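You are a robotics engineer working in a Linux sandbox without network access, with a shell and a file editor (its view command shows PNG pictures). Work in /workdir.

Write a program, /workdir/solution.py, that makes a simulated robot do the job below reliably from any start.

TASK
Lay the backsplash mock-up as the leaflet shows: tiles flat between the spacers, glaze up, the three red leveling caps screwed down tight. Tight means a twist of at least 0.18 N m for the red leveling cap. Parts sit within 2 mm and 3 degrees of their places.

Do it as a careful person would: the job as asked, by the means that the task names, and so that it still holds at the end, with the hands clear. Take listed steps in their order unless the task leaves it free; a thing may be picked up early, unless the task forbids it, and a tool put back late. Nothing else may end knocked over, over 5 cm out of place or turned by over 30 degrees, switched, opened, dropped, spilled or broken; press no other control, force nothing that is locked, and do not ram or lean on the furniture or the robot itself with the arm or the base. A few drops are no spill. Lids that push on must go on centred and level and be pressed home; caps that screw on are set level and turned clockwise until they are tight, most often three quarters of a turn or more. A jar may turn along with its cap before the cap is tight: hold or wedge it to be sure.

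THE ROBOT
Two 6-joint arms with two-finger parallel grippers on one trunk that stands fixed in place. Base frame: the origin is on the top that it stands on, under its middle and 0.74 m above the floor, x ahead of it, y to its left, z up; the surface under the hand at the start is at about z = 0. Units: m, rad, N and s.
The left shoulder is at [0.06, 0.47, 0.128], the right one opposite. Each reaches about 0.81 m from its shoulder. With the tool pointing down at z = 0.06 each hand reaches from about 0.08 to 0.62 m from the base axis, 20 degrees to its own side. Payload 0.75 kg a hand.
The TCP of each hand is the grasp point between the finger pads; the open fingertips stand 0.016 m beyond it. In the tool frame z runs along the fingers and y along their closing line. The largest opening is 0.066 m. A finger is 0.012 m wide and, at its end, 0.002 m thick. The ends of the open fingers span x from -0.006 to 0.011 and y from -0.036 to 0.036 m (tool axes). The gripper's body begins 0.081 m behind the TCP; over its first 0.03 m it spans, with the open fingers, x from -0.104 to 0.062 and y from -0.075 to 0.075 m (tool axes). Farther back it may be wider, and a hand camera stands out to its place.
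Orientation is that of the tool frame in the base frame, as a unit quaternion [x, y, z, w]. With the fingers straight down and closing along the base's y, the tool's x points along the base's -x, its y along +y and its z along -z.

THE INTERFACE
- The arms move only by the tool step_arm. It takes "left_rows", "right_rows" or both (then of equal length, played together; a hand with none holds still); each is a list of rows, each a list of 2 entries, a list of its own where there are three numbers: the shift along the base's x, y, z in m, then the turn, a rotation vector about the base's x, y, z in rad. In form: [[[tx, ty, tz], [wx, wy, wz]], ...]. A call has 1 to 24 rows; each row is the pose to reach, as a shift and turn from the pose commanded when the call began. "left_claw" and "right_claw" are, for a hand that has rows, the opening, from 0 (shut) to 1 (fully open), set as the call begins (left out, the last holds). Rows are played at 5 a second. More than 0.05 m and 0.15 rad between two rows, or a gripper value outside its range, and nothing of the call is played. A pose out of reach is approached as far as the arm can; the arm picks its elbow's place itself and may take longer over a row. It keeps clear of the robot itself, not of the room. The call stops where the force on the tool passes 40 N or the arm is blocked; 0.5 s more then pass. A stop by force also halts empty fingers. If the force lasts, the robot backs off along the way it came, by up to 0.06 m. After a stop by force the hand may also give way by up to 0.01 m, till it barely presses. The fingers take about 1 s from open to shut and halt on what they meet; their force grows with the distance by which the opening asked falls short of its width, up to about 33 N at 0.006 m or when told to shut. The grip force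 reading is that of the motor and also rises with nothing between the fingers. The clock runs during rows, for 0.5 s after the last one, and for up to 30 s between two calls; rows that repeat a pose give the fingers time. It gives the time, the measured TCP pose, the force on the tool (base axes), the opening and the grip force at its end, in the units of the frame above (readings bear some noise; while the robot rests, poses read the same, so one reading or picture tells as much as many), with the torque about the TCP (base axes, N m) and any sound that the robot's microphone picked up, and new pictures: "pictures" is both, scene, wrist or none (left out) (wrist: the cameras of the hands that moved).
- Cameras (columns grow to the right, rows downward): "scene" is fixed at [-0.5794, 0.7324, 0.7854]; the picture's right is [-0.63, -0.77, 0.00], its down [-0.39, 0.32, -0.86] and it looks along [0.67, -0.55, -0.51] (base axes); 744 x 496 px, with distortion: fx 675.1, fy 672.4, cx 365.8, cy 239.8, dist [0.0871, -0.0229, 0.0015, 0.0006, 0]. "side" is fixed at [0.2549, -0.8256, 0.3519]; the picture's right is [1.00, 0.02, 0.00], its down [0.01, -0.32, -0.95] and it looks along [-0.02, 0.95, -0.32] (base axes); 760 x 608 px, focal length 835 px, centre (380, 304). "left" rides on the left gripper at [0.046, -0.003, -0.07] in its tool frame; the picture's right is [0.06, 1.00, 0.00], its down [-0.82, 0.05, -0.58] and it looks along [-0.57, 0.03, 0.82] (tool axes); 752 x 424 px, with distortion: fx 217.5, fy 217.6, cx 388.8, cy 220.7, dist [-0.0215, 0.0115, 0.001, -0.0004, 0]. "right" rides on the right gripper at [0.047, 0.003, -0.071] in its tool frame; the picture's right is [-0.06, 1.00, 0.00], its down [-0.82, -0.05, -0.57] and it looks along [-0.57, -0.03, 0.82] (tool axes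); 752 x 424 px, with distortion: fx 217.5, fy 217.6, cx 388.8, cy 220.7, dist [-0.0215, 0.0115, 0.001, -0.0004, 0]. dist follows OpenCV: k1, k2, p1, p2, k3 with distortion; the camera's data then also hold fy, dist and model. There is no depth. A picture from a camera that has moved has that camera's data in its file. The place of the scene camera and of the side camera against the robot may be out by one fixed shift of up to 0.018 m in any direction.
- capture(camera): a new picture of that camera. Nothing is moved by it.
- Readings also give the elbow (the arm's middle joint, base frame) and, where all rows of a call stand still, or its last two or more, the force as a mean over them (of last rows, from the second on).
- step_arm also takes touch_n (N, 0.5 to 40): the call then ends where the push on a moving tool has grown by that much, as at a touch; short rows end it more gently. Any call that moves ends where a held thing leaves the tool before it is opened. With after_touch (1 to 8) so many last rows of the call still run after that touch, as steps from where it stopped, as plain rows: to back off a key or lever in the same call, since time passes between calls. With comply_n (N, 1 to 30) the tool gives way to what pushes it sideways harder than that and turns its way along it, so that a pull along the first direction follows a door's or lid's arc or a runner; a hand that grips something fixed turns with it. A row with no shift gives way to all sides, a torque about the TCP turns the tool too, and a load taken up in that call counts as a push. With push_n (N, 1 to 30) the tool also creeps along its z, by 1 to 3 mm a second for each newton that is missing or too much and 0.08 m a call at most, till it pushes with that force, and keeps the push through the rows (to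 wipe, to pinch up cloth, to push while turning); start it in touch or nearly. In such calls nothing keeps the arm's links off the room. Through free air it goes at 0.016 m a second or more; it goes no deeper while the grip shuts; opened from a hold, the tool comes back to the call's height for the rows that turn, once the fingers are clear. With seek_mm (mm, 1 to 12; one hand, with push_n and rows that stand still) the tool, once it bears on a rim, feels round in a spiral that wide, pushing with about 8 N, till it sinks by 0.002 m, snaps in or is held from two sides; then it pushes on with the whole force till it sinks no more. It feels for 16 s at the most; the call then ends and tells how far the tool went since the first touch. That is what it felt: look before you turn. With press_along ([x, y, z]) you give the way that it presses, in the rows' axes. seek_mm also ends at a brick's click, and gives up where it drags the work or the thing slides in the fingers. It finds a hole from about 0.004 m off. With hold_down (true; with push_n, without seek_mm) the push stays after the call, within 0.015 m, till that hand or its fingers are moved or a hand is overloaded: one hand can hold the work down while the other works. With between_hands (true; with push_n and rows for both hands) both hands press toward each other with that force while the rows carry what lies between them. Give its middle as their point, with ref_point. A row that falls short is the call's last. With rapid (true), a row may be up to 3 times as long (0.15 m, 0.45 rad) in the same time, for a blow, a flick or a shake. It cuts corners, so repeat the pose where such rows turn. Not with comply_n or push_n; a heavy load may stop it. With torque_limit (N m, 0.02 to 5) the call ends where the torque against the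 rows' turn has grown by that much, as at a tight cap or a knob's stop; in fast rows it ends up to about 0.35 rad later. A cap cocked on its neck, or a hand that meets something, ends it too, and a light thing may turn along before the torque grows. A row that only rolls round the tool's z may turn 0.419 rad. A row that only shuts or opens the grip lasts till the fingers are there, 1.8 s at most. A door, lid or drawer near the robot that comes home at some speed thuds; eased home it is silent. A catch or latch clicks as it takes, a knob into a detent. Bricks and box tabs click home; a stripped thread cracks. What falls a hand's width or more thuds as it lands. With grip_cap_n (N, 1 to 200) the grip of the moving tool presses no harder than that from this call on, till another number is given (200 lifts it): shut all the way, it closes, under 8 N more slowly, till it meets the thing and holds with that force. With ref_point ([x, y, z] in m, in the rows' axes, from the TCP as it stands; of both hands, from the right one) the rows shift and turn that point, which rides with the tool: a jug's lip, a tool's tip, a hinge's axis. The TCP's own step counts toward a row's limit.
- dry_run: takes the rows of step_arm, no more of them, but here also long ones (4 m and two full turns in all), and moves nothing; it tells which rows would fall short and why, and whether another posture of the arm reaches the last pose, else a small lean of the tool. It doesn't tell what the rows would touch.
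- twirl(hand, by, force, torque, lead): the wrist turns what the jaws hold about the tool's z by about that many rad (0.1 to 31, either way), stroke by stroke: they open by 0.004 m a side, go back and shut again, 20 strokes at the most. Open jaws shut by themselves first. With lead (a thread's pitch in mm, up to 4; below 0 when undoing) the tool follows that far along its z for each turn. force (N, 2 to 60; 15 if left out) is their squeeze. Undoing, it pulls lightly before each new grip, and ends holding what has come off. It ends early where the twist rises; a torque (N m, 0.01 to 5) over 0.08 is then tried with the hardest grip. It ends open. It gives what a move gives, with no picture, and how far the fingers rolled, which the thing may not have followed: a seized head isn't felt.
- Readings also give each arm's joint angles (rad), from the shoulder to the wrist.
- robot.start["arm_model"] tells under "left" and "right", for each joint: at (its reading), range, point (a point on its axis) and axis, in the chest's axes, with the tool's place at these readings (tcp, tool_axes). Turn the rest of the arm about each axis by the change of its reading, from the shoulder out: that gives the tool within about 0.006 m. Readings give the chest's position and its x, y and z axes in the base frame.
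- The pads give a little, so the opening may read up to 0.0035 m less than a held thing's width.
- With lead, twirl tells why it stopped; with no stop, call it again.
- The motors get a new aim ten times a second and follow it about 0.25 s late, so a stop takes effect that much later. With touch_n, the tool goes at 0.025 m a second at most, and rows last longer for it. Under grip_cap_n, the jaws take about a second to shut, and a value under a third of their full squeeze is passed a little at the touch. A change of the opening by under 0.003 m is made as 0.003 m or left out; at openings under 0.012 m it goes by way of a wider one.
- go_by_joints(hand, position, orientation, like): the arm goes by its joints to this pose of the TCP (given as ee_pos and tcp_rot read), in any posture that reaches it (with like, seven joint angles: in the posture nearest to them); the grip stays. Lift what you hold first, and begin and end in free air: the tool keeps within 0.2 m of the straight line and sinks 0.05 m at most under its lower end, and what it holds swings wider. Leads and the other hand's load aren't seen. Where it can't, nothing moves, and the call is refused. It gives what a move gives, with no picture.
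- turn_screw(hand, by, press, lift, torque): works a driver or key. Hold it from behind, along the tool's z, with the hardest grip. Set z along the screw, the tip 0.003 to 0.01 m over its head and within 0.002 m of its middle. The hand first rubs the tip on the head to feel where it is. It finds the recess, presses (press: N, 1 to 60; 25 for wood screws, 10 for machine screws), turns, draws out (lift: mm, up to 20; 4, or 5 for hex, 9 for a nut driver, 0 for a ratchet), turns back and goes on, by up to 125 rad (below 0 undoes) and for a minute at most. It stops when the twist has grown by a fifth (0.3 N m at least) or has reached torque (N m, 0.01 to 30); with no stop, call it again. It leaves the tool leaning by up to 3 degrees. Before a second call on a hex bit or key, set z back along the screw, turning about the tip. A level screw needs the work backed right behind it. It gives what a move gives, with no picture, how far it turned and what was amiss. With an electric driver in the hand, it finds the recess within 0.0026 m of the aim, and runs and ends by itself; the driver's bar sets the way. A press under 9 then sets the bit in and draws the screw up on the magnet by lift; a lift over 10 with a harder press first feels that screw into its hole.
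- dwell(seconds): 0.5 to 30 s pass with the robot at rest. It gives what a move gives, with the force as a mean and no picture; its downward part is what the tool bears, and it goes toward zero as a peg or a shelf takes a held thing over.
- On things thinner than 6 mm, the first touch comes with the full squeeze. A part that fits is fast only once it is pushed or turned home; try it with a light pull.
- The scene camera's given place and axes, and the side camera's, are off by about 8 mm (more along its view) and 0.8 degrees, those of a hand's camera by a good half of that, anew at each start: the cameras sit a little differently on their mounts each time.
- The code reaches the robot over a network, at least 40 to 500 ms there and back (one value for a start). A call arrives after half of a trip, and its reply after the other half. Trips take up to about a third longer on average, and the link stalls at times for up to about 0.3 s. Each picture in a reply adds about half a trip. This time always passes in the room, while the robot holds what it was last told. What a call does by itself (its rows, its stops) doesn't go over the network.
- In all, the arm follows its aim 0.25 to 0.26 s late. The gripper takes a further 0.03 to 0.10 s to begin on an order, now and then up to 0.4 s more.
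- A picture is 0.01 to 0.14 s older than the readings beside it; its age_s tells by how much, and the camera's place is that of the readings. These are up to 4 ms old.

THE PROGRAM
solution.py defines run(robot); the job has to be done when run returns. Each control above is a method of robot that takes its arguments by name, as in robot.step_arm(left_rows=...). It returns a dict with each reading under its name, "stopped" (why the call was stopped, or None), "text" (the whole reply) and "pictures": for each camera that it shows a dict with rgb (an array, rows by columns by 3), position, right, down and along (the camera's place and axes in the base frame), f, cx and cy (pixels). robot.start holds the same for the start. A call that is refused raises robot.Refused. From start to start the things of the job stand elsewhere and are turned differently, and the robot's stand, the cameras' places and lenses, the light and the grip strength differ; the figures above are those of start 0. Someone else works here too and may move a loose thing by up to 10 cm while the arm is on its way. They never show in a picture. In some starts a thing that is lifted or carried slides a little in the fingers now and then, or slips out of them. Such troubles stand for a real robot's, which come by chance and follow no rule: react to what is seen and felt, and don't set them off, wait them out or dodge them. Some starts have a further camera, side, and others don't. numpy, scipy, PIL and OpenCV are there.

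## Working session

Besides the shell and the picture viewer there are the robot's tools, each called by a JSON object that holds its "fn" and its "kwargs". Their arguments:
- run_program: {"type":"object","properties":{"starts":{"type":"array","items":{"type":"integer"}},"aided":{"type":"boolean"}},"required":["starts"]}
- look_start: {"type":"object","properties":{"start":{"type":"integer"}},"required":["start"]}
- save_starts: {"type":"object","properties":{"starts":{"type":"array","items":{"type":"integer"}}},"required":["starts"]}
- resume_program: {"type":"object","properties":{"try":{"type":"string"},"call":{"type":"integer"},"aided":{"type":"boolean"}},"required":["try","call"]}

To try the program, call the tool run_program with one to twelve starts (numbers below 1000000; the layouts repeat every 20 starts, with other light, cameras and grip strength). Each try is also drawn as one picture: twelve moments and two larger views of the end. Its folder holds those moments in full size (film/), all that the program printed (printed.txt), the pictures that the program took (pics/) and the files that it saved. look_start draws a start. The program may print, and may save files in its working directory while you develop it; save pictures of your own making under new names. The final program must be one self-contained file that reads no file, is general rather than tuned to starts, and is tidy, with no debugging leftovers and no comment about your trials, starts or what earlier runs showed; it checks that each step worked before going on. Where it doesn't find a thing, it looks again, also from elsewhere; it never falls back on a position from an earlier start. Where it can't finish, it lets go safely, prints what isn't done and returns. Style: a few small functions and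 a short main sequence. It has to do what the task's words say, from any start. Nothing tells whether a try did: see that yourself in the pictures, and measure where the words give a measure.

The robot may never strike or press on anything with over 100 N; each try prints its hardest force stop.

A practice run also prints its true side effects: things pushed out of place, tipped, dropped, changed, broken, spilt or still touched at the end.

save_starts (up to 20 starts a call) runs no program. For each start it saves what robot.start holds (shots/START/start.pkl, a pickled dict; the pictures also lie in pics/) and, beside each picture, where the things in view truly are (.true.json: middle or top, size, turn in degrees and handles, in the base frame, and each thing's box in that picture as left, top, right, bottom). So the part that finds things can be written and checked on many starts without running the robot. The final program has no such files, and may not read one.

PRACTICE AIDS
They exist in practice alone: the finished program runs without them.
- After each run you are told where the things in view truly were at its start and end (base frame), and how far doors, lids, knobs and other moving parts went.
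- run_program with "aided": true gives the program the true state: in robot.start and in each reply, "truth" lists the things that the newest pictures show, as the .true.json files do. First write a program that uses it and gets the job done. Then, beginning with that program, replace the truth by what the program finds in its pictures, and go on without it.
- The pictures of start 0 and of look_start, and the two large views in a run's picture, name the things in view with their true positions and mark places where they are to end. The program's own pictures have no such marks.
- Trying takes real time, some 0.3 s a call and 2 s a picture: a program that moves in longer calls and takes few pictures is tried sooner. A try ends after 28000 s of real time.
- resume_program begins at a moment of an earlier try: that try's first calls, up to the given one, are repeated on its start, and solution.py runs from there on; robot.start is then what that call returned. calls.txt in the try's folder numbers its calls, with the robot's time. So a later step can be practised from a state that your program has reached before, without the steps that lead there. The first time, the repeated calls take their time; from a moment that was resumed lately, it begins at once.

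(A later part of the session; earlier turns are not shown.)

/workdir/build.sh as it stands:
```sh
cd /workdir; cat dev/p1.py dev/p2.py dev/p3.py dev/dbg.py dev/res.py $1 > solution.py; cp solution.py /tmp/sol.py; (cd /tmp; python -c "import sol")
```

```bash
cd /workdir && cat dev/p1.py
```

```text
"""Lay the backsplash mock-up: seven tiles between the spacers, then three leveling caps.

Lengths are in mm and angles in rad. Poses are 4 x 4 matrices. The board's frame lies on the
bed in the middle of the tile field, x along the rows and y away from the label. A tile's
frame lies in the middle of its glaze, a cap's in the middle of its top.
"""
import contextlib
import itertools
from collections import namedtuple

import cv2
import numpy as np
from numpy.linalg import inv, norm
from scipy.spatial.transform import Rotation

DEG = np.pi / 180

# Weights of red, green and blue that bring out a colour.
BRIGHT = np.array([1, 1, 1]) / 3
COOL = np.array([-0.8, -0.8, 1.6])
BLUE = np.array([0, 0.3, 0.7])
GREEN = np.array([-1.0, 1.0, 0])
RED = np.array([1.0, -0.6, -0.4])
GLARE = 246  # the brightness from which a picture is burnt out

Kind = namedtuple("Kind", "name length width height colour")
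WHITE = Kind("white tile", 99, 48, 10, BLUE)
ACCENT = Kind("green accent tile", 99, 48, 10, GREEN)
HALF = Kind("green half tile", 48, 48, 10, GREEN)
CAP = Kind("leveling cap", 37, 37, 33, RED)

TIP = 16.0  # from the TCP to the fingertips
BED_Z = 30.0  # the bed's height in the base frame
BACKER = 12.0  # the grey board's thickness
RIM = 5.0  # the height of spacers and trim over the bed
STRAP_TOP = 34.0  # the height of the threaded straps over the bed
STRAPS = [(0, 25.5), (-51, -25.5), (51, -25.5)]
# Rectangles on the bed, as middle x, middle y, half length in x, half length in y.
SPACERS = ([(x, y, 10.8, 1) for x in (-84.2, -25.1, 25.1, 84.2) for y in (-25.5, 25.5)]
           + [(x, y, 1, 13.8) for x, y in ((0, 51), (0, -51), (51, 0), (-51, 0))])
TRIM = [(0, 77.3, 101.3, 1.75), (0, -77.3, 101.3, 1.75), (103, 0, 1.75, 75.6), (-103, 0, 1.75, 75.6)]
OUTLINE = (0, -4.75, 140, 110)
LABEL = (0, -99.2, 75.3, 8.05)


# ---------------------------------------------------------------- poses

def pose(turn=(0, 0, 0), shift=(0, 0, 0)):
    matrix = np.eye(4)
    matrix[:3, :3] = cv2.Rodrigues(np.array(turn, float))[0]
    matrix[:3, 3] = shift
    return matrix


def flat(x=0, y=0, z=0, yaw=0):
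    return pose((0, 0, yaw), (x, y, z))


def moved(frame, points):
    return np.asarray(points, float) @ frame[:3, :3].T + frame[:3, 3]


def turn_of(frame):
    return Rotation.from_matrix(frame[:3, :3]).as_rotvec()


def yaw_of(frame):
    return np.arctan2(frame[1, 0], frame[0, 0])


def leans(frame):
    return frame[2, 2] < np.cos(14 * DEG)


def wrap(angle, period=2 * np.pi):
    return (angle + period / 2) % period - period / 2


# ---------------------------------------------------------------- pictures

class View:
    """A hand camera's picture, with the camera's pose and a mask of what the fingers leave free."""

    def __init__(self, picture, camera=np.eye(4)):
        self.rgb = cv2.GaussianBlur(picture["rgb"].astype(np.float32), (0, 0), 0.6)
        self.focal = np.array([picture["f"], picture.get("fy", picture["f"])])
        self.centre = np.array([picture["cx"], picture["cy"]])
        self.dist = picture.get("dist", np.zeros(5))
        self.camera = camera
        self.free = np.pad(np.ones(np.array(self.rgb.shape[:2]) - 6, np.float32), 3)

    def eye(self, frame):
        """The camera's place in a frame."""
        return moved(inv(frame), self.camera[:3, 3])

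    def pixels(self, points):
        """Pixels of points in the camera's frame."""
        xy = np.clip(points[..., :2] / np.maximum(points[..., 2:], 1), -3, 3)
        x, y, r = xy[..., 0], xy[..., 1], (xy ** 2).sum(-1)
        k1, k2, p1, p2, k3 = self.dist
        gain = 1 + r * (k1 + r * (k2 + r * k3))
        bent = np.stack([x * gain + 2 * p1 * x * y + p2 * (r + 2 * x * x),
                         y * gain + 2 * p2 * x * y + p1 * (r + 2 * y * y)], -1)
        return bent * self.focal + self.centre

    def project(self, frame, points):
        """Pixels of points that are given in a frame, or in each of several."""
        frame = inv(self.camera) @ frame
        return self.pixels(points @ frame[..., :3, :3].swapaxes(-1, -2) + frame[..., None, :3, 3])

    def sample(self, pixels):
        """Colours at a grid of pixels, and whether they are in free view."""
        grid = pixels.astype(np.float32)
        return (cv2.remap(self.rgb, grid, None, cv2.INTER_CUBIC, borderMode=cv2.BORDER_REPLICATE),
                cv2.remap(self.free, grid, None, cv2.INTER_NEAREST))

    def plan(self, frame, half, step):
        """The picture as laid on the x-y plane of a frame, out to +-half."""
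        x, y = np.meshgrid(np.arange(-half, half + 1, step), np.arange(-half, half + 1, step))
        return self.sample(self.project(frame, np.stack([x, y, 0 * x], -1)))

    def hide_fingers(self, mount, opening):
        """Mask the part of the picture that the fingers cover."""
        rows, columns = self.free.shape
        for side in (-1, 1):
            corners = np.array([(-18, 3, -26), (-2, -1.2, 16.5), (9.5, -1.2, 16.5), (9.5, 3, 16.5), (17, 17.5, -16)])
            rim = self.pixels(moved(inv(mount), (corners + (0, opening / 2, 0)) * (1, side, 1)))
            edge = columns * (side > 0)
            around = [(edge, rim[-1, 1] - 14), (edge, rows), (rim[0, 0], rows)]
            cv2.fillPoly(self.free, [np.vstack([rim, around]).astype(np.int32)], 0)


# ---------------------------------------------------------------- edge models
# An edge model has a row for each point: place, tangent, outward way, the colour that is
# stronger inside the edge than outside it, and how much any other change of colour counts.

def line(start, end, outward, colour, spacing=2.5, lenience=0):
    """The edge points along a straight edge, short of its ends."""
    start, end = np.array(start, float), np.array(end, float)
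    length = norm(end - start)
    margin = min(0.08, 8 / length)
    share = np.linspace(margin, 1 - margin, max(2, int(length / spacing)))[:, None]
    rest = np.r_[(end - start) / length, outward, colour, lenience]
    return np.c_[start + share * (end - start), np.tile(rest, (len(share), 1))]


def sides(box, z, eye):
    """For each side of a level rectangle: its ends, its outward way, and whether it faces the eye."""
    x, y, a, b = box
    for nx, ny in ((1, 0), (-1, 0), (0, 1), (0, -1)):
        middle, half = np.array([x + nx * a, y + ny * b, z]), np.array([abs(ny) * a, abs(nx) * b, 0])
        yield middle - half, middle + half, (nx, ny, 0), (eye - middle) @ (nx, ny, 0) > 0


def placed(frame, edges):
    turn = frame[:3, :3].T
    return np.c_[moved(frame, edges[:, :3]), edges[:, 3:6] @ turn, edges[:, 6:9] @ turn, edges[:, 9:]]


def unhidden(edges, eye, things):
    """The edge points that none of the things, given as (kind, frame), hides from the eye."""
    for kind, frame in things:
        half = np.array([kind.length, kind.width, kind.height]) / 2
        inside = inv(frame @ flat(z=-half[2]))
        start = moved(inside, eye)
        way = moved(inside, edges[:, :3]) - start + 1e-9
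        bounds = (np.array([-half - 1, half + (1, 1, -0.5)])[:, None] - start) / way
        enter, leave = bounds.min(0).max(1), bounds.max(0).min(1)
        edges = edges[(enter > leave) | (enter > 1)]
    return edges


def finger_edges(opening):
    """The outlines of the two dark fingers, in the tool's frame."""
    edges = []
    for side in (-1, 1):
        def at(x, y, z):
            return x, side * (opening / 2 + y), z
        edges += [line(at(0, -0.2, TIP), at(7.5, -0.2, TIP), (0, -side, 0), -BRIGHT, 0.7),
                  line(at(-1.04, -0.2, TIP), at(-16.83, 4.25, -26), (0, -side, 0), -BRIGHT, 1.7),
                  line(at(8.45, 2.41, TIP), at(15.11, 17.57, -18), (1, 0, 0), -BRIGHT, 1.5)]
    return np.vstack(edges)


def tile_edges(kind, eye, lifted, lenient):
    """The edges of a tile's glaze. A lifted tile also shows its lower edges."""
    glossy = kind.colour is GREEN
    inset = 0.15 if glossy else 0.25
    edges = []
    for start, end, outward, facing in sides((0, 0, kind.length / 2 - inset, kind.width / 2 - inset), -0.3, eye):
        lenience = (lenient or glossy and not facing) / 2
        edges.append(line(start, end, outward, kind.colour + (glossy and facing) * BRIGHT / 2, 1.5, lenience))
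        if lifted and (eye - start) @ outward > 12:
            edges.append(line(start - (0, 0, 9.4), end - (0, 0, 9.4), outward, kind.colour, 1.5, lenience))
    return np.vstack(edges)


def silhouette(kind, eye):
    """A tile's outline: the lower edges of the sides that face the eye, and the upper ones of the others."""
    return np.vstack([line(start - (0, 0, 9.4 * facing), end - (0, 0, 9.4 * facing), outward, kind.colour, 1.5)
                      for start, end, outward, facing in sides((0, 0, kind.length / 2, kind.width / 2), -0.3, eye)])


def cap_edges(eye):
    """The hole in a cap's top, and the rim of its foot where the top does not hide it."""
    angle = np.arange(0, 360, 6) * DEG
    outward = np.c_[np.cos(angle), np.sin(angle), 0 * angle]
    tangent = np.c_[-np.sin(angle), np.cos(angle), 0 * angle]
    hole = np.c_[outward * 5, tangent, outward, np.tile((-1, 0, 0, 0), (len(angle), 1))]
    rim = outward * 19.05
    rim[:, 2] = np.where(((eye - rim) * outward).sum(1) > 0, -33, -28)
    on_top = rim + (eye - rim) * np.linspace(0, 1, 12)[:, None, None] * (-rim[:, 2:] / (eye[2] - rim[:, 2:]))
    seen = norm(on_top[..., :2], axis=-1).min(0) > 15.5
    return np.vstack([hole[::2], np.c_[rim, tangent, outward, np.tile((*RED, 0), (len(angle), 1))][seen]])


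def part_edges(kind, eye, lifted=False, lenient=False):
    return cap_edges(eye) if kind is CAP else tile_edges(kind, eye, lifted, lenient)


def board_edges(eye, fine=True):
    """The label, the grey board's outline, and the spacers and trim with those of their dark sides that show."""
    edges = [line(a, b, out, -COOL, 3) for a, b, out, _ in sides(LABEL, 0, eye)]
    for a, b, out, facing in sides(OUTLINE, 0, eye):
        grey_side = np.array([0, 0, BACKER * facing])
        edges.append(line(a - grey_side, b - grey_side, out, COOL, 3))
        if (eye - a) @ out > 10:
            edges.append(line(a, b, out, BRIGHT, 3))
    for box in (SPACERS + TRIM) * fine:
        for a, b, out, facing in sides(box, 0, eye):
            top, shows = np.array([0, 0, RIM + 0.3]), (eye - a) @ out > norm(eye - (a + b) / 2) ** 2 / 600
            if norm(b - a) > 10 and (shows or not facing):
                edges.append(line(a + top, b + top, out, BRIGHT, 2 if box in SPACERS and not facing else 3))
                edges += [line(a, b, out, -BRIGHT, 3)] * int(shows)
    return np.vstack(edges)


# ---------------------------------------------------------------- fitting

def measure(view, edges, frame, reach):
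    """Look across each edge point for the edge: its pixel, normal and strength, and whether it is in view."""
    here = view.project(frame, edges[:, :3])
    tangent = view.project(frame, edges[:, :3] + 0.1 * edges[:, 3:6]) - here
    normal = tangent[:, ::-1] * (1, -1) / (norm(tangent, axis=1, keepdims=True) + 1e-12)
    normal *= np.sign(((view.project(frame, edges[:, :3] + 0.1 * edges[:, 6:9]) - here) * normal).sum(1))[:, None]
    steps = np.arange(-reach - 1, reach + 1.1, 0.5)
    colours, free = view.sample(here[:, None] + steps[:, None] * normal[:, None])
    change = (colours[:, :-2] - colours[:, 2:]) * free[:, 1:-1, None]
    slope = np.einsum("nsc,nc->ns", change, edges[:, 9:12]).clip(0)
    slope += (reach <= 2) * edges[:, 12:] * norm(change, axis=2)
    before, middle, after, steps = slope[:, :-2], slope[:, 1:-1], slope[:, 2:], steps[2:-2]
    peaks = np.where((middle >= before) & (middle > after), middle, 0)
    best = np.arange(len(edges)), (peaks * np.exp(-0.7 * (steps / reach) ** 2)).argmax(1)
    bend = np.minimum(before[best] - 2 * middle[best] + after[best], -1e-6)
    offset = steps[best[1]] + np.clip(0.25 * (before[best] - after[best]) / bend, -0.5, 0.5)
    return here + offset[:, None] * normal, normal, peaks[best], free[:, len(steps) // 2 + 2] > 0


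# A fitted frame, how many edge points it lays on edges, their share of those in view, and their contrast.
# A point that is lost in glare counts as half in view.
Fit = namedtuple("Fit", "frame hits share contrast")


def fit(shots, start, doubt, reaches, prior=None):
    """Fit a frame to (view, edges) pairs; doubt holds it near the prior."""
    frame, prior = start, start if prior is None else prior
    nudges = np.array([np.eye(4)] + [pose(d[:3], d[3:]) for d in np.diag([1e-5] * 3 + [1e-3] * 3)])
    for reach in reaches:
        found = [measure(view, edges, frame, reach) for view, edges in shots]
        target, normal, strength, free = map(np.concatenate, zip(*found))
        trust = np.clip((strength - 3) / 6, 0, 1) * free
        for _ in range(4):
            pixels = np.hstack([view.project(frame @ nudges, edges[:, :3]) for view, edges in shots])
            misses = ((pixels - target) * normal).sum(-1)
            slopes = (misses[1:] - misses[0]).T / ([1e-5] * 3 + [1e-3] * 3)
            weight = trust / (1 + (misses[0] / (reach / 4)) ** 2) / (reach / 2) ** 2
            off = inv(prior) @ frame
            pull = slopes.T @ (weight * misses[0]) + np.r_[turn_of(off), off[:3, 3]] / np.square(doubt)
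            step = np.linalg.solve(slopes.T * weight @ slopes + np.diag(np.power(doubt, -2.0)), -pull)
            frame = frame @ pose(step[:3], step[3:])
    hits, count = trust * (abs(misses[0]) < 0.8), max(1, free.sum())
    colours = np.vstack([view.sample(view.project(frame, edges[None, :, :3]))[0][0] for view, edges in shots])
    lost = np.sum(free & (hits == 0) & (colours.min(1) > GLARE))
    return Fit(frame, hits.sum(), hits.sum() / (count - lost / 2), (hits @ np.sqrt(strength) / count) ** 2)


def best_of(fits):
    return max(fits, key=lambda result: result.hits)


def spread(tilt, yaw, across, height):
    """The doubt about a pose, from degrees of tilt and yaw and from mm across and in height."""
    return np.array([tilt * DEG, tilt * DEG, yaw * DEG, across, across, height], float)


def likely_shifts(view, edges, frame, shifts, count):
    """Those of the shifts of a frame that lay its edges best on the picture's."""
    normal = measure(view, edges, frame, 1)[1]
    pixels = view.project(frame, edges[:, :3] + shifts[:, None])
    (inner, free), (outer, _) = view.sample(pixels - 2 * normal), view.sample(pixels + 2 * normal)
    score = (np.clip(np.einsum("knc,nc->kn", inner - outer, edges[:, 9:12]), -20, 40) * free).sum(1)
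    return [frame @ pose(shift=shift) for shift in shifts[np.argsort(-score)[:count]]]


def grid(*axes):
    return np.array(list(itertools.product(*axes)), float)


def fit_mount(shots, nominal):
    """The camera's true pose on the hand, from the fingers' outlines in (view, opening) pairs."""
    shots = [(view, finger_edges(opening)) for view, opening in shots]
    steps = np.arange(-16, 17, 2)
    starts = likely_shifts(*shots[0], inv(nominal), grid(steps, steps, steps), 6)
    fits = [fit(shots, start, spread(0.6, 0.6, 8, 8), (5, 3, 2, 1.5, 1.5), inv(nominal)) for start in starts]
    return best_of(fits)._replace(frame=inv(best_of(fits).frame))


def fit_board(view, guess, laid, others, doubt):
    """The board's pose near a guess. Laid parts are given in its frame, others in the base's."""
    eye = view.eye(guess)
    others = [(kind, inv(guess) @ frame) for kind, frame in others]
    edges = [unhidden(board_edges(eye), eye, laid + others)]
    for kind, frame in laid:
        outline = placed(frame, part_edges(kind, view.eye(guess @ frame)))[::3]
        edges.append(unhidden(outline, eye, others + [part for part in laid if part[0] is CAP and kind is not CAP]))
    shots = [(view, np.vstack(edges))]
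    coarse = [(view, unhidden(board_edges(eye, False), eye, laid + others))]
    steps = np.linspace(-2, 2, 17) * doubt[3]
    starts = [guess, fit(coarse, guess, doubt, (16, 12, 8, 5, 3)).frame]
    starts += distinct(likely_shifts(*shots[0], guess, grid(steps, steps, (-doubt[5], 0, doubt[5])), 60), 2.5)[:3]
    best = best_of(fit(shots, start, doubt, (6, 4, 3, 2, 1.5), guess) for start in starts)
    starts = [best.frame @ flat(*shift) for shift in ((3, 0), (-3, 0), (0, 3), (0, -3))]
    return best_of([best] + [fit(shots, start, doubt, (3, 3, 2, 1.5), guess) for start in starts if best.share < 0.8])


def fit_part(views, kind, guess, doubt, lifted=False, lenient=False):
    """A tile's or a cap's pose near a guess; lenient, where anything may lie behind or beside it."""
    shots = [(view, part_edges(kind, view.eye(guess), lifted, lenient)) for view in views]
    steps = np.linspace(-2, 2, 11)
    shifts = grid(steps * doubt[3], steps * doubt[4], steps[1::2] * doubt[5])
    starts = [guess] + [start for shot in shots for start in likely_shifts(*shot, guess, shifts, 2)]
    near = fit(shots, guess, doubt, (2, 2, 2, 1.5))
    fits = [fit(shots, start, doubt, (6, 4, 3, 2, 1.5), guess) for start in starts]
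    if lenient:
        return best_of(fits) if best_of(fits).hits > near.hits * (1.12 if lifted else 1) else near
    sharpest = max(result.contrast for result in [near] + fits)
    return best_of(result for result in [near] + fits if result.contrast >= 0.85 * sharpest)


def outline_scores(view, kind, frames):
    """How well a tile at each of many poses stands out on all four sides."""
    eyes, contrast = inv(frames) @ view.camera[:, 3], []
    for start, end, outward, _ in sides((0, 0, kind.length / 2, kind.width / 2), 0, 0):
        bands = (np.linspace(start, end, 7)[1:-1] + np.outer((-2.5, 2.5), outward)[:, None]).reshape(-1, 3)
        facing = (eyes[:, :3] - start) @ outward > 0
        colours, free = view.sample(view.project(frames, bands - np.outer(facing, (0, 0, kind.height))[:, None]))
        tone = colours @ kind.colour
        contrast.append((np.clip(tone[:, :5] - tone[:, 5:], -20, 40) * free[:, 5:]).mean(1))
    return (np.min(contrast, 0) + 2 * np.mean(contrast, 0)) * (frames[:, 2, 2] > np.cos(58 * DEG))


def fit_leaning(view, kind, middle, broods=12, size=400):
    """The pose of a tile that may lean any way about a point: random poses are bred for a clear outline."""
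    random, sight = np.random.default_rng(0), middle - view.camera[:3, 3]
    genes, fits = np.linspace(0, np.pi, broods)[:, None, None] * np.eye(7)[0], []
    for scale in (1, 0.6, 0.4, 0.28, 0.2, 0.14, 0.1):
        genes = np.repeat(genes, size // genes.shape[1], 1)
        genes += scale * random.normal(0, (0.3, 0.45, 0.45, 9, 9, 0, 14), genes.shape)
        angles, shifts, depths = np.split(genes.reshape(-1, 7), (3, 6), 1)
        frames = np.tile(np.eye(4), (broods * size, 1, 1))
        frames[:, :3, :3] = Rotation.from_euler("zyx", angles).as_matrix()
        frames[:, :3, 3] = middle + shifts + depths * sight / norm(sight)
        scores = outline_scores(view, kind, frames).reshape(broods, size)
        genes = np.take_along_axis(genes, np.argsort(-scores)[:, :20, None], 1)
    for brood in np.argsort(-scores.max(1))[:6]:
        frame = frames[brood * size + scores[brood].argmax()]
        fits.append(fit([(view, silhouette(kind, view.eye(frame)))], frame, spread(6, 4, 4, 10), (5, 3, 2, 1.5)))
    return best_of(fits)


# ---------------------------------------------------------------- searching

def search_board(view, around):
    """A rough pose of the board: a grey rectangle with a yellow label, on warm wood."""
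    half, step = 320, 4
    colours, free = view.plan(flat(*around, BED_Z), half, step)
    warmth = np.log((colours[..., :2].clip(0).mean(-1) + 10) / (colours[..., 2].clip(0) + 10))
    level = np.percentile(warmth[free > 0], (10, 75)).mean()
    grey = (np.clip((level - warmth) / 0.08, -1, 1) * free).astype(np.float32)
    x, y = np.meshgrid(*[np.arange(-200, 201, step)] * 2)
    best = (-np.inf,)
    for yaw in np.arange(0, 360, 3) * DEG:
        along, across = x * np.cos(yaw) + y * np.sin(yaw), y * np.cos(yaw) - x * np.sin(yaw)

        def within(box, margin=0):
            return 1.0 * (abs(along - box[0]) < box[2] + margin) * (abs(across - box[1]) < box[3] + margin)
        pattern = 2 * within(OUTLINE) - within(OUTLINE, 14) - 0.7 * within(OUTLINE, -30) - 2 * within(LABEL)
        _, score, _, (column, row) = cv2.minMaxLoc(cv2.filter2D(grey, -1, pattern, borderType=cv2.BORDER_CONSTANT))
        best = max(best, (score, column * step - half, row * step - half, yaw))
    return flat(around[0] + best[1], around[1] + best[2], BED_Z, best[3])


def search_tiles(view, kind, around, z, half=220):
    """Rough poses of rectangles of a tile's size and colour that stand out on all four sides."""
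    step, found = 2, []
    a, b = kind.length // 2 // step, kind.width // 2 // step
    for yaw in np.arange(0, 90 if kind is HALF else 180, 5) * DEG:
        frame = flat(*around, z, yaw)
        colours, free = view.plan(frame, half, step)
        tone = (colours @ kind.colour).astype(np.float32)
        contrast = []
        for axis, reach, length in ((1, a, b), (0, b, a)):
            window = (1, 2 * length - 5) if axis else (2 * length - 5, 1)
            seen = np.roll(free, 2, axis) * np.roll(free, -2, axis)
            rise = np.clip(np.roll(tone, -2, axis) - np.roll(tone, 2, axis), -50, 50) * seen
            rise = cv2.blur(rise, window) / np.maximum(cv2.blur(seen, window), 0.5)
            contrast += [np.roll(rise, reach, axis), -np.roll(rise, -reach, axis)]
        score = np.min(contrast, 0) + 0.3 * np.mean(contrast, 0)
        peaks = (score == cv2.dilate(score, np.ones((15, 15)))) & (np.min(contrast, 0) > 8)
        for row, column in np.argwhere(peaks):
            found.append((score[row, column], frame @ flat(column * step - half, row * step - half)))
    return distinct([frame for _, frame in sorted(found, key=lambda item: -item[0])])


def search_patches(view, kind, around, half=220, step=4):
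    """Points, at the bed's height, of patches that have more of a tile's colour than what is around them."""
    colours, free = view.plan(flat(*around, BED_Z), half, step)
    tone = (colours @ kind.colour).astype(np.float32)
    score = (cv2.blur(tone, (7, 7)) - cv2.blur(tone * free, (25, 25)) / (cv2.blur(free, (25, 25)) + 0.01)) * free
    rows, columns = np.nonzero((score == cv2.dilate(score, np.ones((11, 11)))) & (score > 8))
    order = np.argsort(-score[rows, columns])
    return [np.r_[np.add(around, (columns[i] * step - half, rows[i] * step - half)), BED_Z] for i in order]


def search_caps(view, around, z, half=220):
    """Rough poses of caps: dark holes in red tops."""
    colours, free = view.plan(flat(*around, z), half, 1)
    red, rest = colours[..., 0], colours[..., 1:].mean(-1)
    ring = cv2.circle(np.zeros((23, 23), np.float32), (11, 11), 9, 1, 1)
    all_red = cv2.filter2D(((red > 1.45 * rest + 10) & (free > 0)).astype(np.float32), -1, ring / ring.sum())
    dark = 1 - cv2.blur(red, (5, 5)) / (cv2.filter2D(red, -1, ring / ring.sum()) + 1)
    score = (dark * (all_red > 0.9)).astype(np.float32)
    rows, columns = np.nonzero((score == cv2.dilate(score, np.ones((21, 21)))) & (score > 0.35))
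    order = np.argsort(-score[rows, columns])
    return distinct([flat(around[0] + columns[i] - half, around[1] + rows[i] - half, z) for i in order])


def distinct(frames, apart=25):
    """The frames without those that lie near an earlier one."""
    kept = []
    for frame in frames:
        if all(norm((frame - other)[:2, 3]) > apart for other in kept):
            kept.append(frame)
    return kept
```

```bash
cd /workdir && cat dev/p2.py; echo ------; cat dev/droptest.py; echo -----; cat dev/dbg.py dev/res.py; echo ----; cat dev/ends.py
```

```text
# ---------------------------------------------------------------- the hands

DOWN = np.diag([-1.0, 1, -1, 1])
WEIGHT = np.array([1, 1, 0.6, 70, 70, 80])  # how much each shift and turn counts in a miss
FINGERTIP = np.array([3.7, 0, TIP])
FULL_OPENING = 66.0
EASY_STRETCH, FULL_STRETCH = 575, 600  # from the shoulder to the wrist


class Trouble(Exception):
    """A step that did not work."""


def above(frame, height):
    return flat(z=height) @ frame


def levelled(frame):
    return flat(*frame[:3, 3], yaw_of(frame))


def gap(target, frame):
    """Shift and turn, in the base's axes, from a frame to a target."""
    return np.r_[(target - frame)[:3, 3], turn_of(target @ inv(frame))]


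def solve(matrix, vector):
    return np.linalg.lstsq(matrix, vector, rcond=None)[0]


def camera_of(picture):
    axes = Rotation.from_matrix(np.array([picture[axis] for axis in ("right", "down", "along")]).T)
    return pose(axes.as_rotvec(), np.array(picture["position"]) * 1000)


class Hand:
    """One arm: its readings, what its camera has shown of their errors, and its moves."""

    def __init__(self, robot, side):
        self.robot, self.side = robot, side
        self.update(robot.start)
        self.model = robot.start["arm_model"][side]
        self.shoulder = np.array(self.model["point"][0][:2]) * 1000
        self.lean, self.heading, self.drop, self.lag = np.zeros(3), 0.0, 0.0, np.zeros(6)
        self.mount = self.nominal_mount = inv(self.reading) @ camera_of(robot.start["pictures"][side])
        self.aim = self.reading[:3, :3]
        self.board = self.load = self.sighting = None
        self.baseline = 43.0 ** 2

    def update(self, state):
        self.state = state
        self.reading = pose(Rotation.from_quat(self.read("tcp_rot")).as_rotvec(), self.read("ee_pos") * 1000)

    def read(self, name):
        return np.array(self.state[f"{self.side}_{name}"])

    @property
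    def opening(self):
        return float(self.read("opening")) * 1000

    @property
    def twist(self):
        """The torque with which the wrist turns clockwise, in N m."""
        return -self.read("moment") @ self.reading[:3, 2]

    @property
    def pose(self):
        """The reading, corrected for the errors of lean, heading and height seen so far."""
        frame = self.reading.copy()
        frame[:3, :3] = self.leaning(frame) @ frame[:3, :3]
        return above(frame, -self.drop)

    @property
    def slack(self):
        """How far friction holds each joint back from its command; at the shoulder it grows with the reach."""
        return np.array([2.5, 5 + norm(self.reading[:2, 3] - self.shoulder) / 50, 7, 2, 3, 2]) / 1000

    def leaning(self, frame):
        """The turn from a read orientation to the true one; the lean swings round with the arm."""
        return (flat(yaw=self.heading) @ pose(moved(flat(yaw=self.bearing(frame)), self.lean)))[:3, :3]

    def carried(self):
        """The held part, if any, as a list of (kind, frame)."""
        return [(self.load.kind, self.pose @ self.load.hold)] if self.load else []

    def bearing(self, frame):
        """The direction from the shoulder to a pose."""
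        return np.arctan2(*(frame[:2, 3] - self.shoulder)[::-1])

    def roll(self, frame):
        """The wrist's roll for a tool pose: 0 with the camera toward the shoulder."""
        return wrap(yaw_of(frame @ DOWN) - self.heading - self.bearing(frame))

    def stretch(self, frame):
        """How far the wrist is from the shoulder at a tool pose."""
        wrist = frame[:3, 3] - 200 * self.leaning(frame).T @ frame[:3, 2]
        return norm(wrist - (*self.shoulder, 128 - self.drop))

    def leaned(self, frame):
        """A tool pose, leaned about the fingertips as far as the arm's length asks for."""
        tip, axis = moved(frame, FINGERTIP), moved(flat(yaw=self.bearing(frame)), (0, -DEG, 0))
        for _ in range(20):
            if self.stretch(frame) > EASY_STRETCH:
                frame = pose(axis, tip) @ pose(shift=-tip) @ frame
        return frame

    def drawn_in(self, frame):
        """A tool pose, shifted toward the shoulder as far as the arm's length asks for."""
        while self.stretch(frame) > FULL_STRETCH - 5:
            frame = flat(*moved(flat(yaw=self.bearing(frame)), (-1, 0, 0))) @ frame
        return frame

    def jacobian(self):
        """The tool's shift and turn for a turn of each joint."""
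        frame, columns, angles = np.eye(4), [], self.read("joint angles") - self.model["at"]
        for axis, point, angle in zip(self.model["axis"], np.array(self.model["point"]) * 1000, angles):
            if any(axis):
                columns.append((frame[:3, :3] @ axis, moved(frame, point)))
                frame = frame @ pose(np.multiply(axis, angle), point) @ pose(shift=-point)
        tcp = moved(frame, np.array(self.model["tcp"]) * 1000)
        return np.array([np.r_[np.cross(axis, tcp - point), axis] for axis, point in columns]).T

    def play(self, rows, opening=None, **options):
        """Play rows of shift and turn, and keep track of how far friction holds each joint back."""
        rows, before, first = np.array(rows, float), self.reading, self.jacobian()
        orders = {f"{self.side}_rows": [[list(row[:3] / 1000), list(row[3:])] for row in rows]}
        if opening is not None:
            orders[f"{self.side}_claw"] = opening / FULL_OPENING
        self.update(self.robot.step_arm(**orders, **options))
        last, stopped = self.jacobian(), self.state["stopped"]
        if norm(rows[-1] * WEIGHT) > 45:
            for share, step in zip(np.linspace(0, 1, len(rows)), np.diff(rows, axis=0, prepend=0)):
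                self.lag = np.clip(self.lag + solve(first + share * (last - first), step), -self.slack, self.slack)
        else:
            missed = np.r_[rows[-1, :3] - gap(self.reading, before)[:3],
                           gap(pose(rows[-1, 3:]) @ before, self.reading)[3:]]
            self.lag = np.clip(solve(last, first @ self.lag + missed), -self.slack, self.slack)
        self.aim = pose(rows[-1, 3:])[:3, :3] @ self.aim
        if stopped:
            self.note_new_aim()
        return stopped

    def note_new_aim(self):
        """The command has been set to the reading, and the shoulder and the elbow have sagged."""
        self.aim, self.lag = self.reading[:3, :3], self.slack * (0, 1, 1, 0, 0, 0)

    def travel(self, target, pace=40, **options):
        """Go straight to a pose, rolling the wrist the way that its range allows."""
        start = self.pose
        spin = self.roll(target) - self.roll(start) + wrap(self.bearing(target) - self.bearing(start))
        shift, tilt = (target - start)[:3, 3], turn_of(target @ inv(flat(yaw=spin) @ start))
        count = int(1.25 * max(norm(shift) / pace, (abs(spin) + norm(tilt)) / 0.145)) + 1
        share = np.linspace(0, 1, count + 1)
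        share -= np.sin(2 * np.pi * share) / (8 * np.pi)
        turns = [pose(tilt * part) @ flat(yaw=spin * part) for part in share]
        for first in range(0, count, 18):
            rows = [np.r_[shift * (share[i] - share[first]), turn_of(turns[i] @ turns[first].T)]
                    for i in range(first + 1, min(first + 18, count) + 1)]
            if self.play(rows, **options):
                raise Trouble(f"the {self.side} arm was stopped: {self.state['stopped']}")

    def nudge(self, step, pace=8):
        """Make a small step, taking up each joint's slack in the way that it has to turn."""
        jacobian = self.jacobian()
        joints = solve(jacobian, step)
        needed = abs(joints) * norm(jacobian * np.array([1, 1, 1, 50, 50, 50])[:, None], axis=0) > 0.4
        slack = jacobian @ ((np.sign(joints) * self.slack - self.lag) * needed)
        count = int(max(norm(step[:3]) / pace, norm(step[3:]) / 0.06)) + 1
        return self.play([slack + step * min(1, (i + 1) / count) for i in range(count + 1)])

    def settle(self, target, within=1.0, tries=6):
        """Nudge the tool till it is at a pose or is blocked; tells the miss that is left, in mm."""
        step = np.zeros(6)
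        for attempt in range(tries + 1):
            last, step = step, gap(target, self.pose)
            error = step * WEIGHT
            miss = max(norm(error[:2]), abs(error[2]), norm(error[3:]))
            no_nearer = miss > within + 2 and step[:3] @ last[:3] > 0.7 * last[:3] @ last[:3]
            bearing_down = step[2] < -2 and (no_nearer and attempt > 1 or self.read("contact_force")[2] > 20)
            blocked = bearing_down or no_nearer and attempt > 3
            if miss < within * (1 + 0.1 * attempt) or attempt == tries or blocked or self.nudge(step):
                return miss

    def reach(self, target, within=2.0, pace=40):
        """Go to a pose in free air, or as near to it as the arm's length allows."""
        target = self.drawn_in(target)
        if norm(gap(target, self.pose) / (1, 1, 1, 0.005, 0.005, 0.005)) > 30:
            self.travel(target, pace)
        return self.settle(target, within)

    def rise(self, z):
        """Lift the tool to a height, if it is lower."""
        if self.pose[2, 3] < z - 5:
            self.nudge(gap(self.drawn_in(above(self.pose, z - self.pose[2, 3])), self.pose), pace=14)

    def renew_aim(self):
        """Command the pose that is read, so that the commanded axis of the tool is known exactly."""
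        self.note_new_aim()
        position, orientation, angles = (list(self.read(name)) for name in ("ee_pos", "tcp_rot", "joint angles"))
        self.update(self.robot.go_by_joints(hand=self.side, position=position, orientation=orientation, like=angles))

    def spin(self, angle, pace, lead=0, **options):
        """Roll the wrist alone, clockwise as seen from above, sinking by a thread's lead."""
        calls = int(abs(angle) / pace / 22) + 1
        parts = np.linspace(0, angle / calls, int(abs(angle) / calls / pace) + 2)[1:]
        rows = np.outer(parts, np.r_[0, 0, -lead / (2 * np.pi), self.aim[:, 2]])
        return any(self.play(rows, **options) for _ in range(calls))

    def jaws(self, opening, **options):
        self.play(np.zeros((3, 6)), opening, **options)

    def look(self):
        self.play(np.zeros((1, 6)), pictures="wrist")
        view = View(self.state["pictures"][self.side], self.pose @ self.mount)
        view.hide_fingers(self.mount, self.opening)
        return view

    def calibrate(self):
        """Find how the camera sits on the hand, from the fingers at two openings."""
        shots = []
        for opening in (30, FULL_OPENING):
            self.play(np.zeros((5, 6)), opening, pictures="wrist")
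            shots.insert(0, (View(self.state["pictures"][self.side]), self.opening))
        result = fit_mount(shots, self.nominal_mount)
        if result.share > 0.8:
            self.mount = result.frame
        return result.share > 0.8

    def note_heading(self, board):
        """Correct the hand's heading by the way it has come since the last look, as read and as seen."""
        last, self.sighting = self.sighting, np.array([self.pose, inv(board) @ self.pose])[:, :2, 3] @ (1, 1j)
        if last is not None:
            read, seen = self.sighting - last
            error = np.clip(wrap(np.angle(read) - np.angle(seen) - yaw_of(board)), -0.25, 0.25)
            self.baseline += abs(read) ** 2
            self.heading += error * abs(read) ** 2 / self.baseline
            say('heading', self.side, '%.0f mm %.1f -> %.1f' % (abs(read), error / DEG, self.heading / DEG))

    def note_board(self, view, board):
        """Take over the board's pose, and correct the hand's lean and height, since the board lies level."""
        seen = inv(view.camera) @ board
        tilt = moved(flat(yaw=-self.heading - self.bearing(self.reading)), np.cross(board[:3, 2], (0, 0, 1)))
        self.note_heading(board)
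        self.lean += tilt
        self.drop += (self.pose @ self.mount @ seen)[2, 3] - BED_Z
        view.camera = self.pose @ self.mount
        self.board = levelled(view.camera @ seen)

    def park(self):
        """Wait high up on the hand's own side."""
        self.rise(140)
        self.travel(flat(280, np.sign(self.shoulder[1]) * 295, 230) @ DOWN, 48)
------

# ======== dev: let each tile go once in mid-carry
_travel = Hand.travel; _D = dict(armed=False, rng=None)
def _t(self, target, pace=40, **o):
    if _D['armed'] and self.load and self.load.kind is not CAP and norm((target - self.pose)[:2, 3]) > 60:
        _D['armed'] = False; rng = _D['rng']; s = rng.uniform(0.05, 0.85); a = self.pose
        spin = wrap(self.roll(target) - self.roll(a)) * min(1, s * rng.uniform(1, 3))
        spin = np.clip(self.roll(a) + spin, -2.7, 2.7) - self.roll(a)
        mid = flat(yaw=spin) @ a; mid[:3, 3] = a[:3, 3] + s * (target - a)[:3, 3]
        _travel(self, mid, pace)
        way = (target - a)[:3, 3]; way = way / norm(way) * 24
        self.play([np.r_[way, 0, 0, 0], np.r_[way * 1.5, 0, 0, 0]], FULL_OPENING)
        say('FORCED DROP', self.load.kind.name, s, six(mid))
        raise Trouble('forced drop')
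    return _travel(self, target, pace, **o)
Hand.travel = _t
_inst2 = install
def install(hands, kind, slot, laid):
    if _D['rng'] is None: _D['rng'] = np.random.default_rng(int(abs(hands[0].board[0, 3]) * 1000))
    _D['armed'] = True
    return _inst2(hands, kind, slot, laid)
STEPS = STEPS[:4]
-----


# ======== dev logging (not part of the final file)
import pickle, os, time
np.set_printoptions(suppress=True, linewidth=200, precision=1, floatmode='fixed')
os.makedirs('dbg', exist_ok=True)
_N = [0]; _LOG = []; _T = [0]
_F = open('say.txt', 'w')
def say(*a): print('[%.0f]' % _T[0], *a, flush=True, file=_F)
def six(T): return np.r_[T[:3, 3], np.degrees(turn_of(T @ flat(yaw=-yaw_of(T))))[:2], np.degrees(yaw_of(T))]
_look, _update, _fb, _fp = Hand.look, Hand.update, fit_board, fit_part
def _u(self, state):
    _T[0] = state['t']; _update(self, state)
    if state.get('stopped'): say('STOP', self.side, state['stopped'])
    t = state.get('text', '')
    for w in ('thud', 'click', 'crack', 'sound', 'heard'):
        if w in t: say('SOUND', t[max(0, t.find(w) - 60):t.find(w) + 80].replace('\n', ' | ')); break
Hand.update = _u
_M = open('moves.txt', 'w'); _play = Hand.play; _MV = []
def _p(self, rows, opening=None, **o):
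    b = self.reading; j = self.read('joint angles'); lag = self.lag.copy(); r = _play(self, rows, opening, **o); last = np.array(rows[-1], float); g = gap(self.reading, b)
    k = np.array([1, 1, 1, 57.3, 57.3, 57.3])
    _MV.append(dict(call=self.robot.calls, side=self.side, rows=np.array(rows), o=o, before=b, after=self.reading, j0=j, j1=self.read('joint angles'), lag0=lag, lag1=self.lag.copy(), f=self.read('contact_force'), m=self.read('moment'), text=self.state['text'] if o else ''))
    print('[%.0f] c%d' % (_T[0], self.robot.calls), self.side[0], 'n%d' % len(rows), 'cmd', last * k, 'got', g * k, 'lag', np.round(self.lag / self.slack, 1), 'F', self.read('contact_force'), 'st%.0f' % self.stretch(self.reading), opening or '', o or '', r or '', file=_M, flush=True)
    return r
Hand.play = _p
class _Cap:
    def __init__(s, robot): s.r = robot; s.last = None; s.calls = 0
    def __getattr__(s, k):
        a = getattr(s.r, k)
        if not callable(a) or k == "Refused": return a
        def f(*x, **y):
            s.calls += 1; s.last = a(*x, **y); return s.last
        return f
def _l(self):
    v = _look(self); _N[0] += 1; v.n = _N[0]; r = self.robot.last; p = dict(self.state['pictures'][self.side])
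    v.im = cv2.resize((v.rgb[:, :, ::-1] * (0.7 + 0.3 * v.free[..., None])).clip(0, 255).astype(np.uint8), None, fx=1.5, fy=1.5, interpolation=cv2.INTER_CUBIC)
    cv2.imwrite('dbg/%03d.jpg' % v.n, v.im); p['rgb'] = cv2.imencode('.png', p['rgb'])[1]
    v.truth = self.state.get('truth')
    v.log = dict(n=v.n, side=self.side, pic=p, reading=self.reading, pose=self.pose, mount=self.mount, opening=self.opening, truth=v.truth, fits=[], call=self.robot.calls, t=_T[0]); _LOG.append(v.log)
    return v
Hand.look = _l
def _draw(v, T, e, col):
    for u in v.project(T, e[:, :3]):
        cv2.circle(v.im, tuple(np.round(((u + .5) * 1.5 - .5) * 16).astype(int)), 12, col, -1, cv2.LINE_AA, 4)
    cv2.imwrite('dbg/%03d.jpg' % v.n, v.im)
def fit_board(view, guess, laid, others, doubt):
    r = _fb(view, guess, laid, others, doubt); view.log['fits'].append(('board', view.camera, guess, [(k.name, f) for k, f in laid], [(k.name, f) for k, f in others], doubt, tuple(r)[:3]))
    _draw(view, r.frame, board_edges(moved(inv(r.frame), view.camera[:3, 3])), (0, 0, 255))
    say(' #%d c%d board' % (view.n, view.log['call']), six(r.frame), 'd', six(inv(guess) @ r.frame), 'h%d %.2f' % (r.hits, r.share)); return r
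def fit_part(views, kind, guess, doubt, lifted=False, lenient=False):
    r = _fp(views, kind, guess, doubt, lifted, lenient)
    for view in views:
        view.log['fits'].append((kind.name, view.camera, guess, [v.n for v in views], doubt, lifted, tuple(r)[:3]))
        if r.share > .5 or len(view.log['fits']) < 2: _draw(view, r.frame, part_edges(kind, view.eye(r.frame), lifted), (255, 0, 0) if kind is not CAP else (255, 255, 0))
    if r.share > .5 or len(view.log['fits']) < 2:
        say(' #%d c%d' % (view.n, view.log['call']), kind.name, six(r.frame), 'd', six(inv(guess) @ r.frame), 'h%d %.2f' % (r.hits, r.share))
    return r
def truth_on_board(view, only, slot):
    if not view.truth: return
    th = view.truth['things'] if isinstance(view.truth, dict) else view.truth
    b = [t for t in th if 'backer' in t['name']]
    if not b: return
    B = flat(*np.array(b[0]["centre"][:2]) * 1000, 30, b[0]['yaw'] * DEG) @ flat(0, 4.75)
    for t in th:
        if 'tile' in t['name'][-4:] or 'cap' in t['name']:
            p = moved(inv(B), np.array(t['centre']) * 1000)
            if norm(p[:2] - slot[:2, 3]) < 25 and only in t['name']: say('   true', p - slot[:3, 3] + (0, 0, 5 if 'tile' in only else 17), wrap((t['yaw'] - b[0]['yaw']) * DEG, np.pi / 2) / DEG // .1 / 10, t.get('tilt'))
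_inst = install; _SNAP = {}
def install(hands, kind, slot, laid):
    r = hands[0].robot
    _SNAP[r.calls] = dict(laid=[(k.name, f) for k, f in laid], hands=[{k: v for k, v in h.__dict__.items() if k not in ('robot', 'state', 'load')} for h in hands])
    pickle.dump(_SNAP, open('snap.pkl', 'wb')); say('SNAP', r.calls)
    return _inst(hands, kind, slot, laid)
_run = run
def run(robot):
    t0 = time.time()
    try: _run(_Cap(robot))
    finally:
        pickle.dump(_LOG, open('log.pkl', 'wb')); pickle.dump(_MV, open('moves.pkl', 'wb')); say('real', round(time.time() - t0), 'cpu', round(time.process_time()))

# ======== dev resume helper
def rebuild(robot, run_dir, call):
    log = [e for e in pickle.load(open('/workdir/runs/%s/log.pkl' % run_dir, 'rb')) if e['call'] <= call]
    n = int(run_dir.split('start')[1]) % 20
    now = robot.start
    robot.start = pickle.load(open('/workdir/shots/%d/start.pkl' % n, 'rb'))
    hands = [Hand(robot, 'left'), Hand(robot, 'right')]
    robot.calls = call
    for h in hands:
        mine = [e for e in log if e['side'] == h.side]; e = mine[-1]
        h.mount = e['mount']; h.update(now); h.aim = h.reading[:3, :3]
        h.lean = moved(flat(yaw=-h.bearing(e['reading'])), turn_of(e['pose'] @ inv(e['reading']))); h.drop = (e['reading'] - e['pose'])[2, 3]
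        b = [f for e in mine for f in e['fits'] if f[0] == 'board' and f[-1][2] > .55][-1]
        h.board = levelled(b[-1][0]); h.board[2, 3] = BED_Z
    return hands
----
exec(open('/workdir/dev/lg.py').read())
import glob,os,re
for r in sorted(glob.glob('/workdir/runs/%s*'%sys.argv[1])):
    L=load(os.path.basename(r)); print(r[14:], open(r+'/printed.txt').read().strip()[-70:])
    lines=open(r+'/say.txt').read().splitlines()
    ev=[(float(l[1:l.index(']')]),l) for l in lines if 'FORCED' in l]
    for i,(t,l) in enumerate(ev):
        t1=ev[i+1][0] if i+1<len(ev) else 1e9
        kind=re.search(r'DROP (.*?) 0\.',l).group(1)
        def th(e): return [x for x in (things(e) or []) if kind.split()[0] in x['name'] and kind.split()[-2] in x['name'].replace('field','white') and x['name'].endswith('tile')]
        bef=[tuple(x['centre']) for e in L.values() if t-120<e['t']<t for x in th(e)]
        aft=[(tuple(int(c*1000) for c in x['centre']),x['yaw'],x.get('tilt')) for e in L.values() if t+3<e['t']<t+45 for x in th(e) if all(norm(np.subtract(x['centre'],b))>.004 for b in bef)]
        tr=[re.sub(r'the |tile |green |white |accent |half ','',x.split('TROUBLE')[1]).strip()[:28] for x in lines if 'TROUBLE' in x and t+1<float(x[1:x.index(']')])<t1-1]
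        print('  ',int(t),kind,aft[:1],tr)
```

```bash
cd /workdir && sh build.sh dev/droptest.py && tail -5 solution.py
```

```text
def install(hands, kind, slot, laid):
    if _D['rng'] is None: _D['rng'] = np.random.default_rng(int(abs(hands[0].board[0, 3]) * 1000))
    _D['armed'] = True
    return _inst2(hands, kind, slot, laid)
STEPS = STEPS[:4]
```

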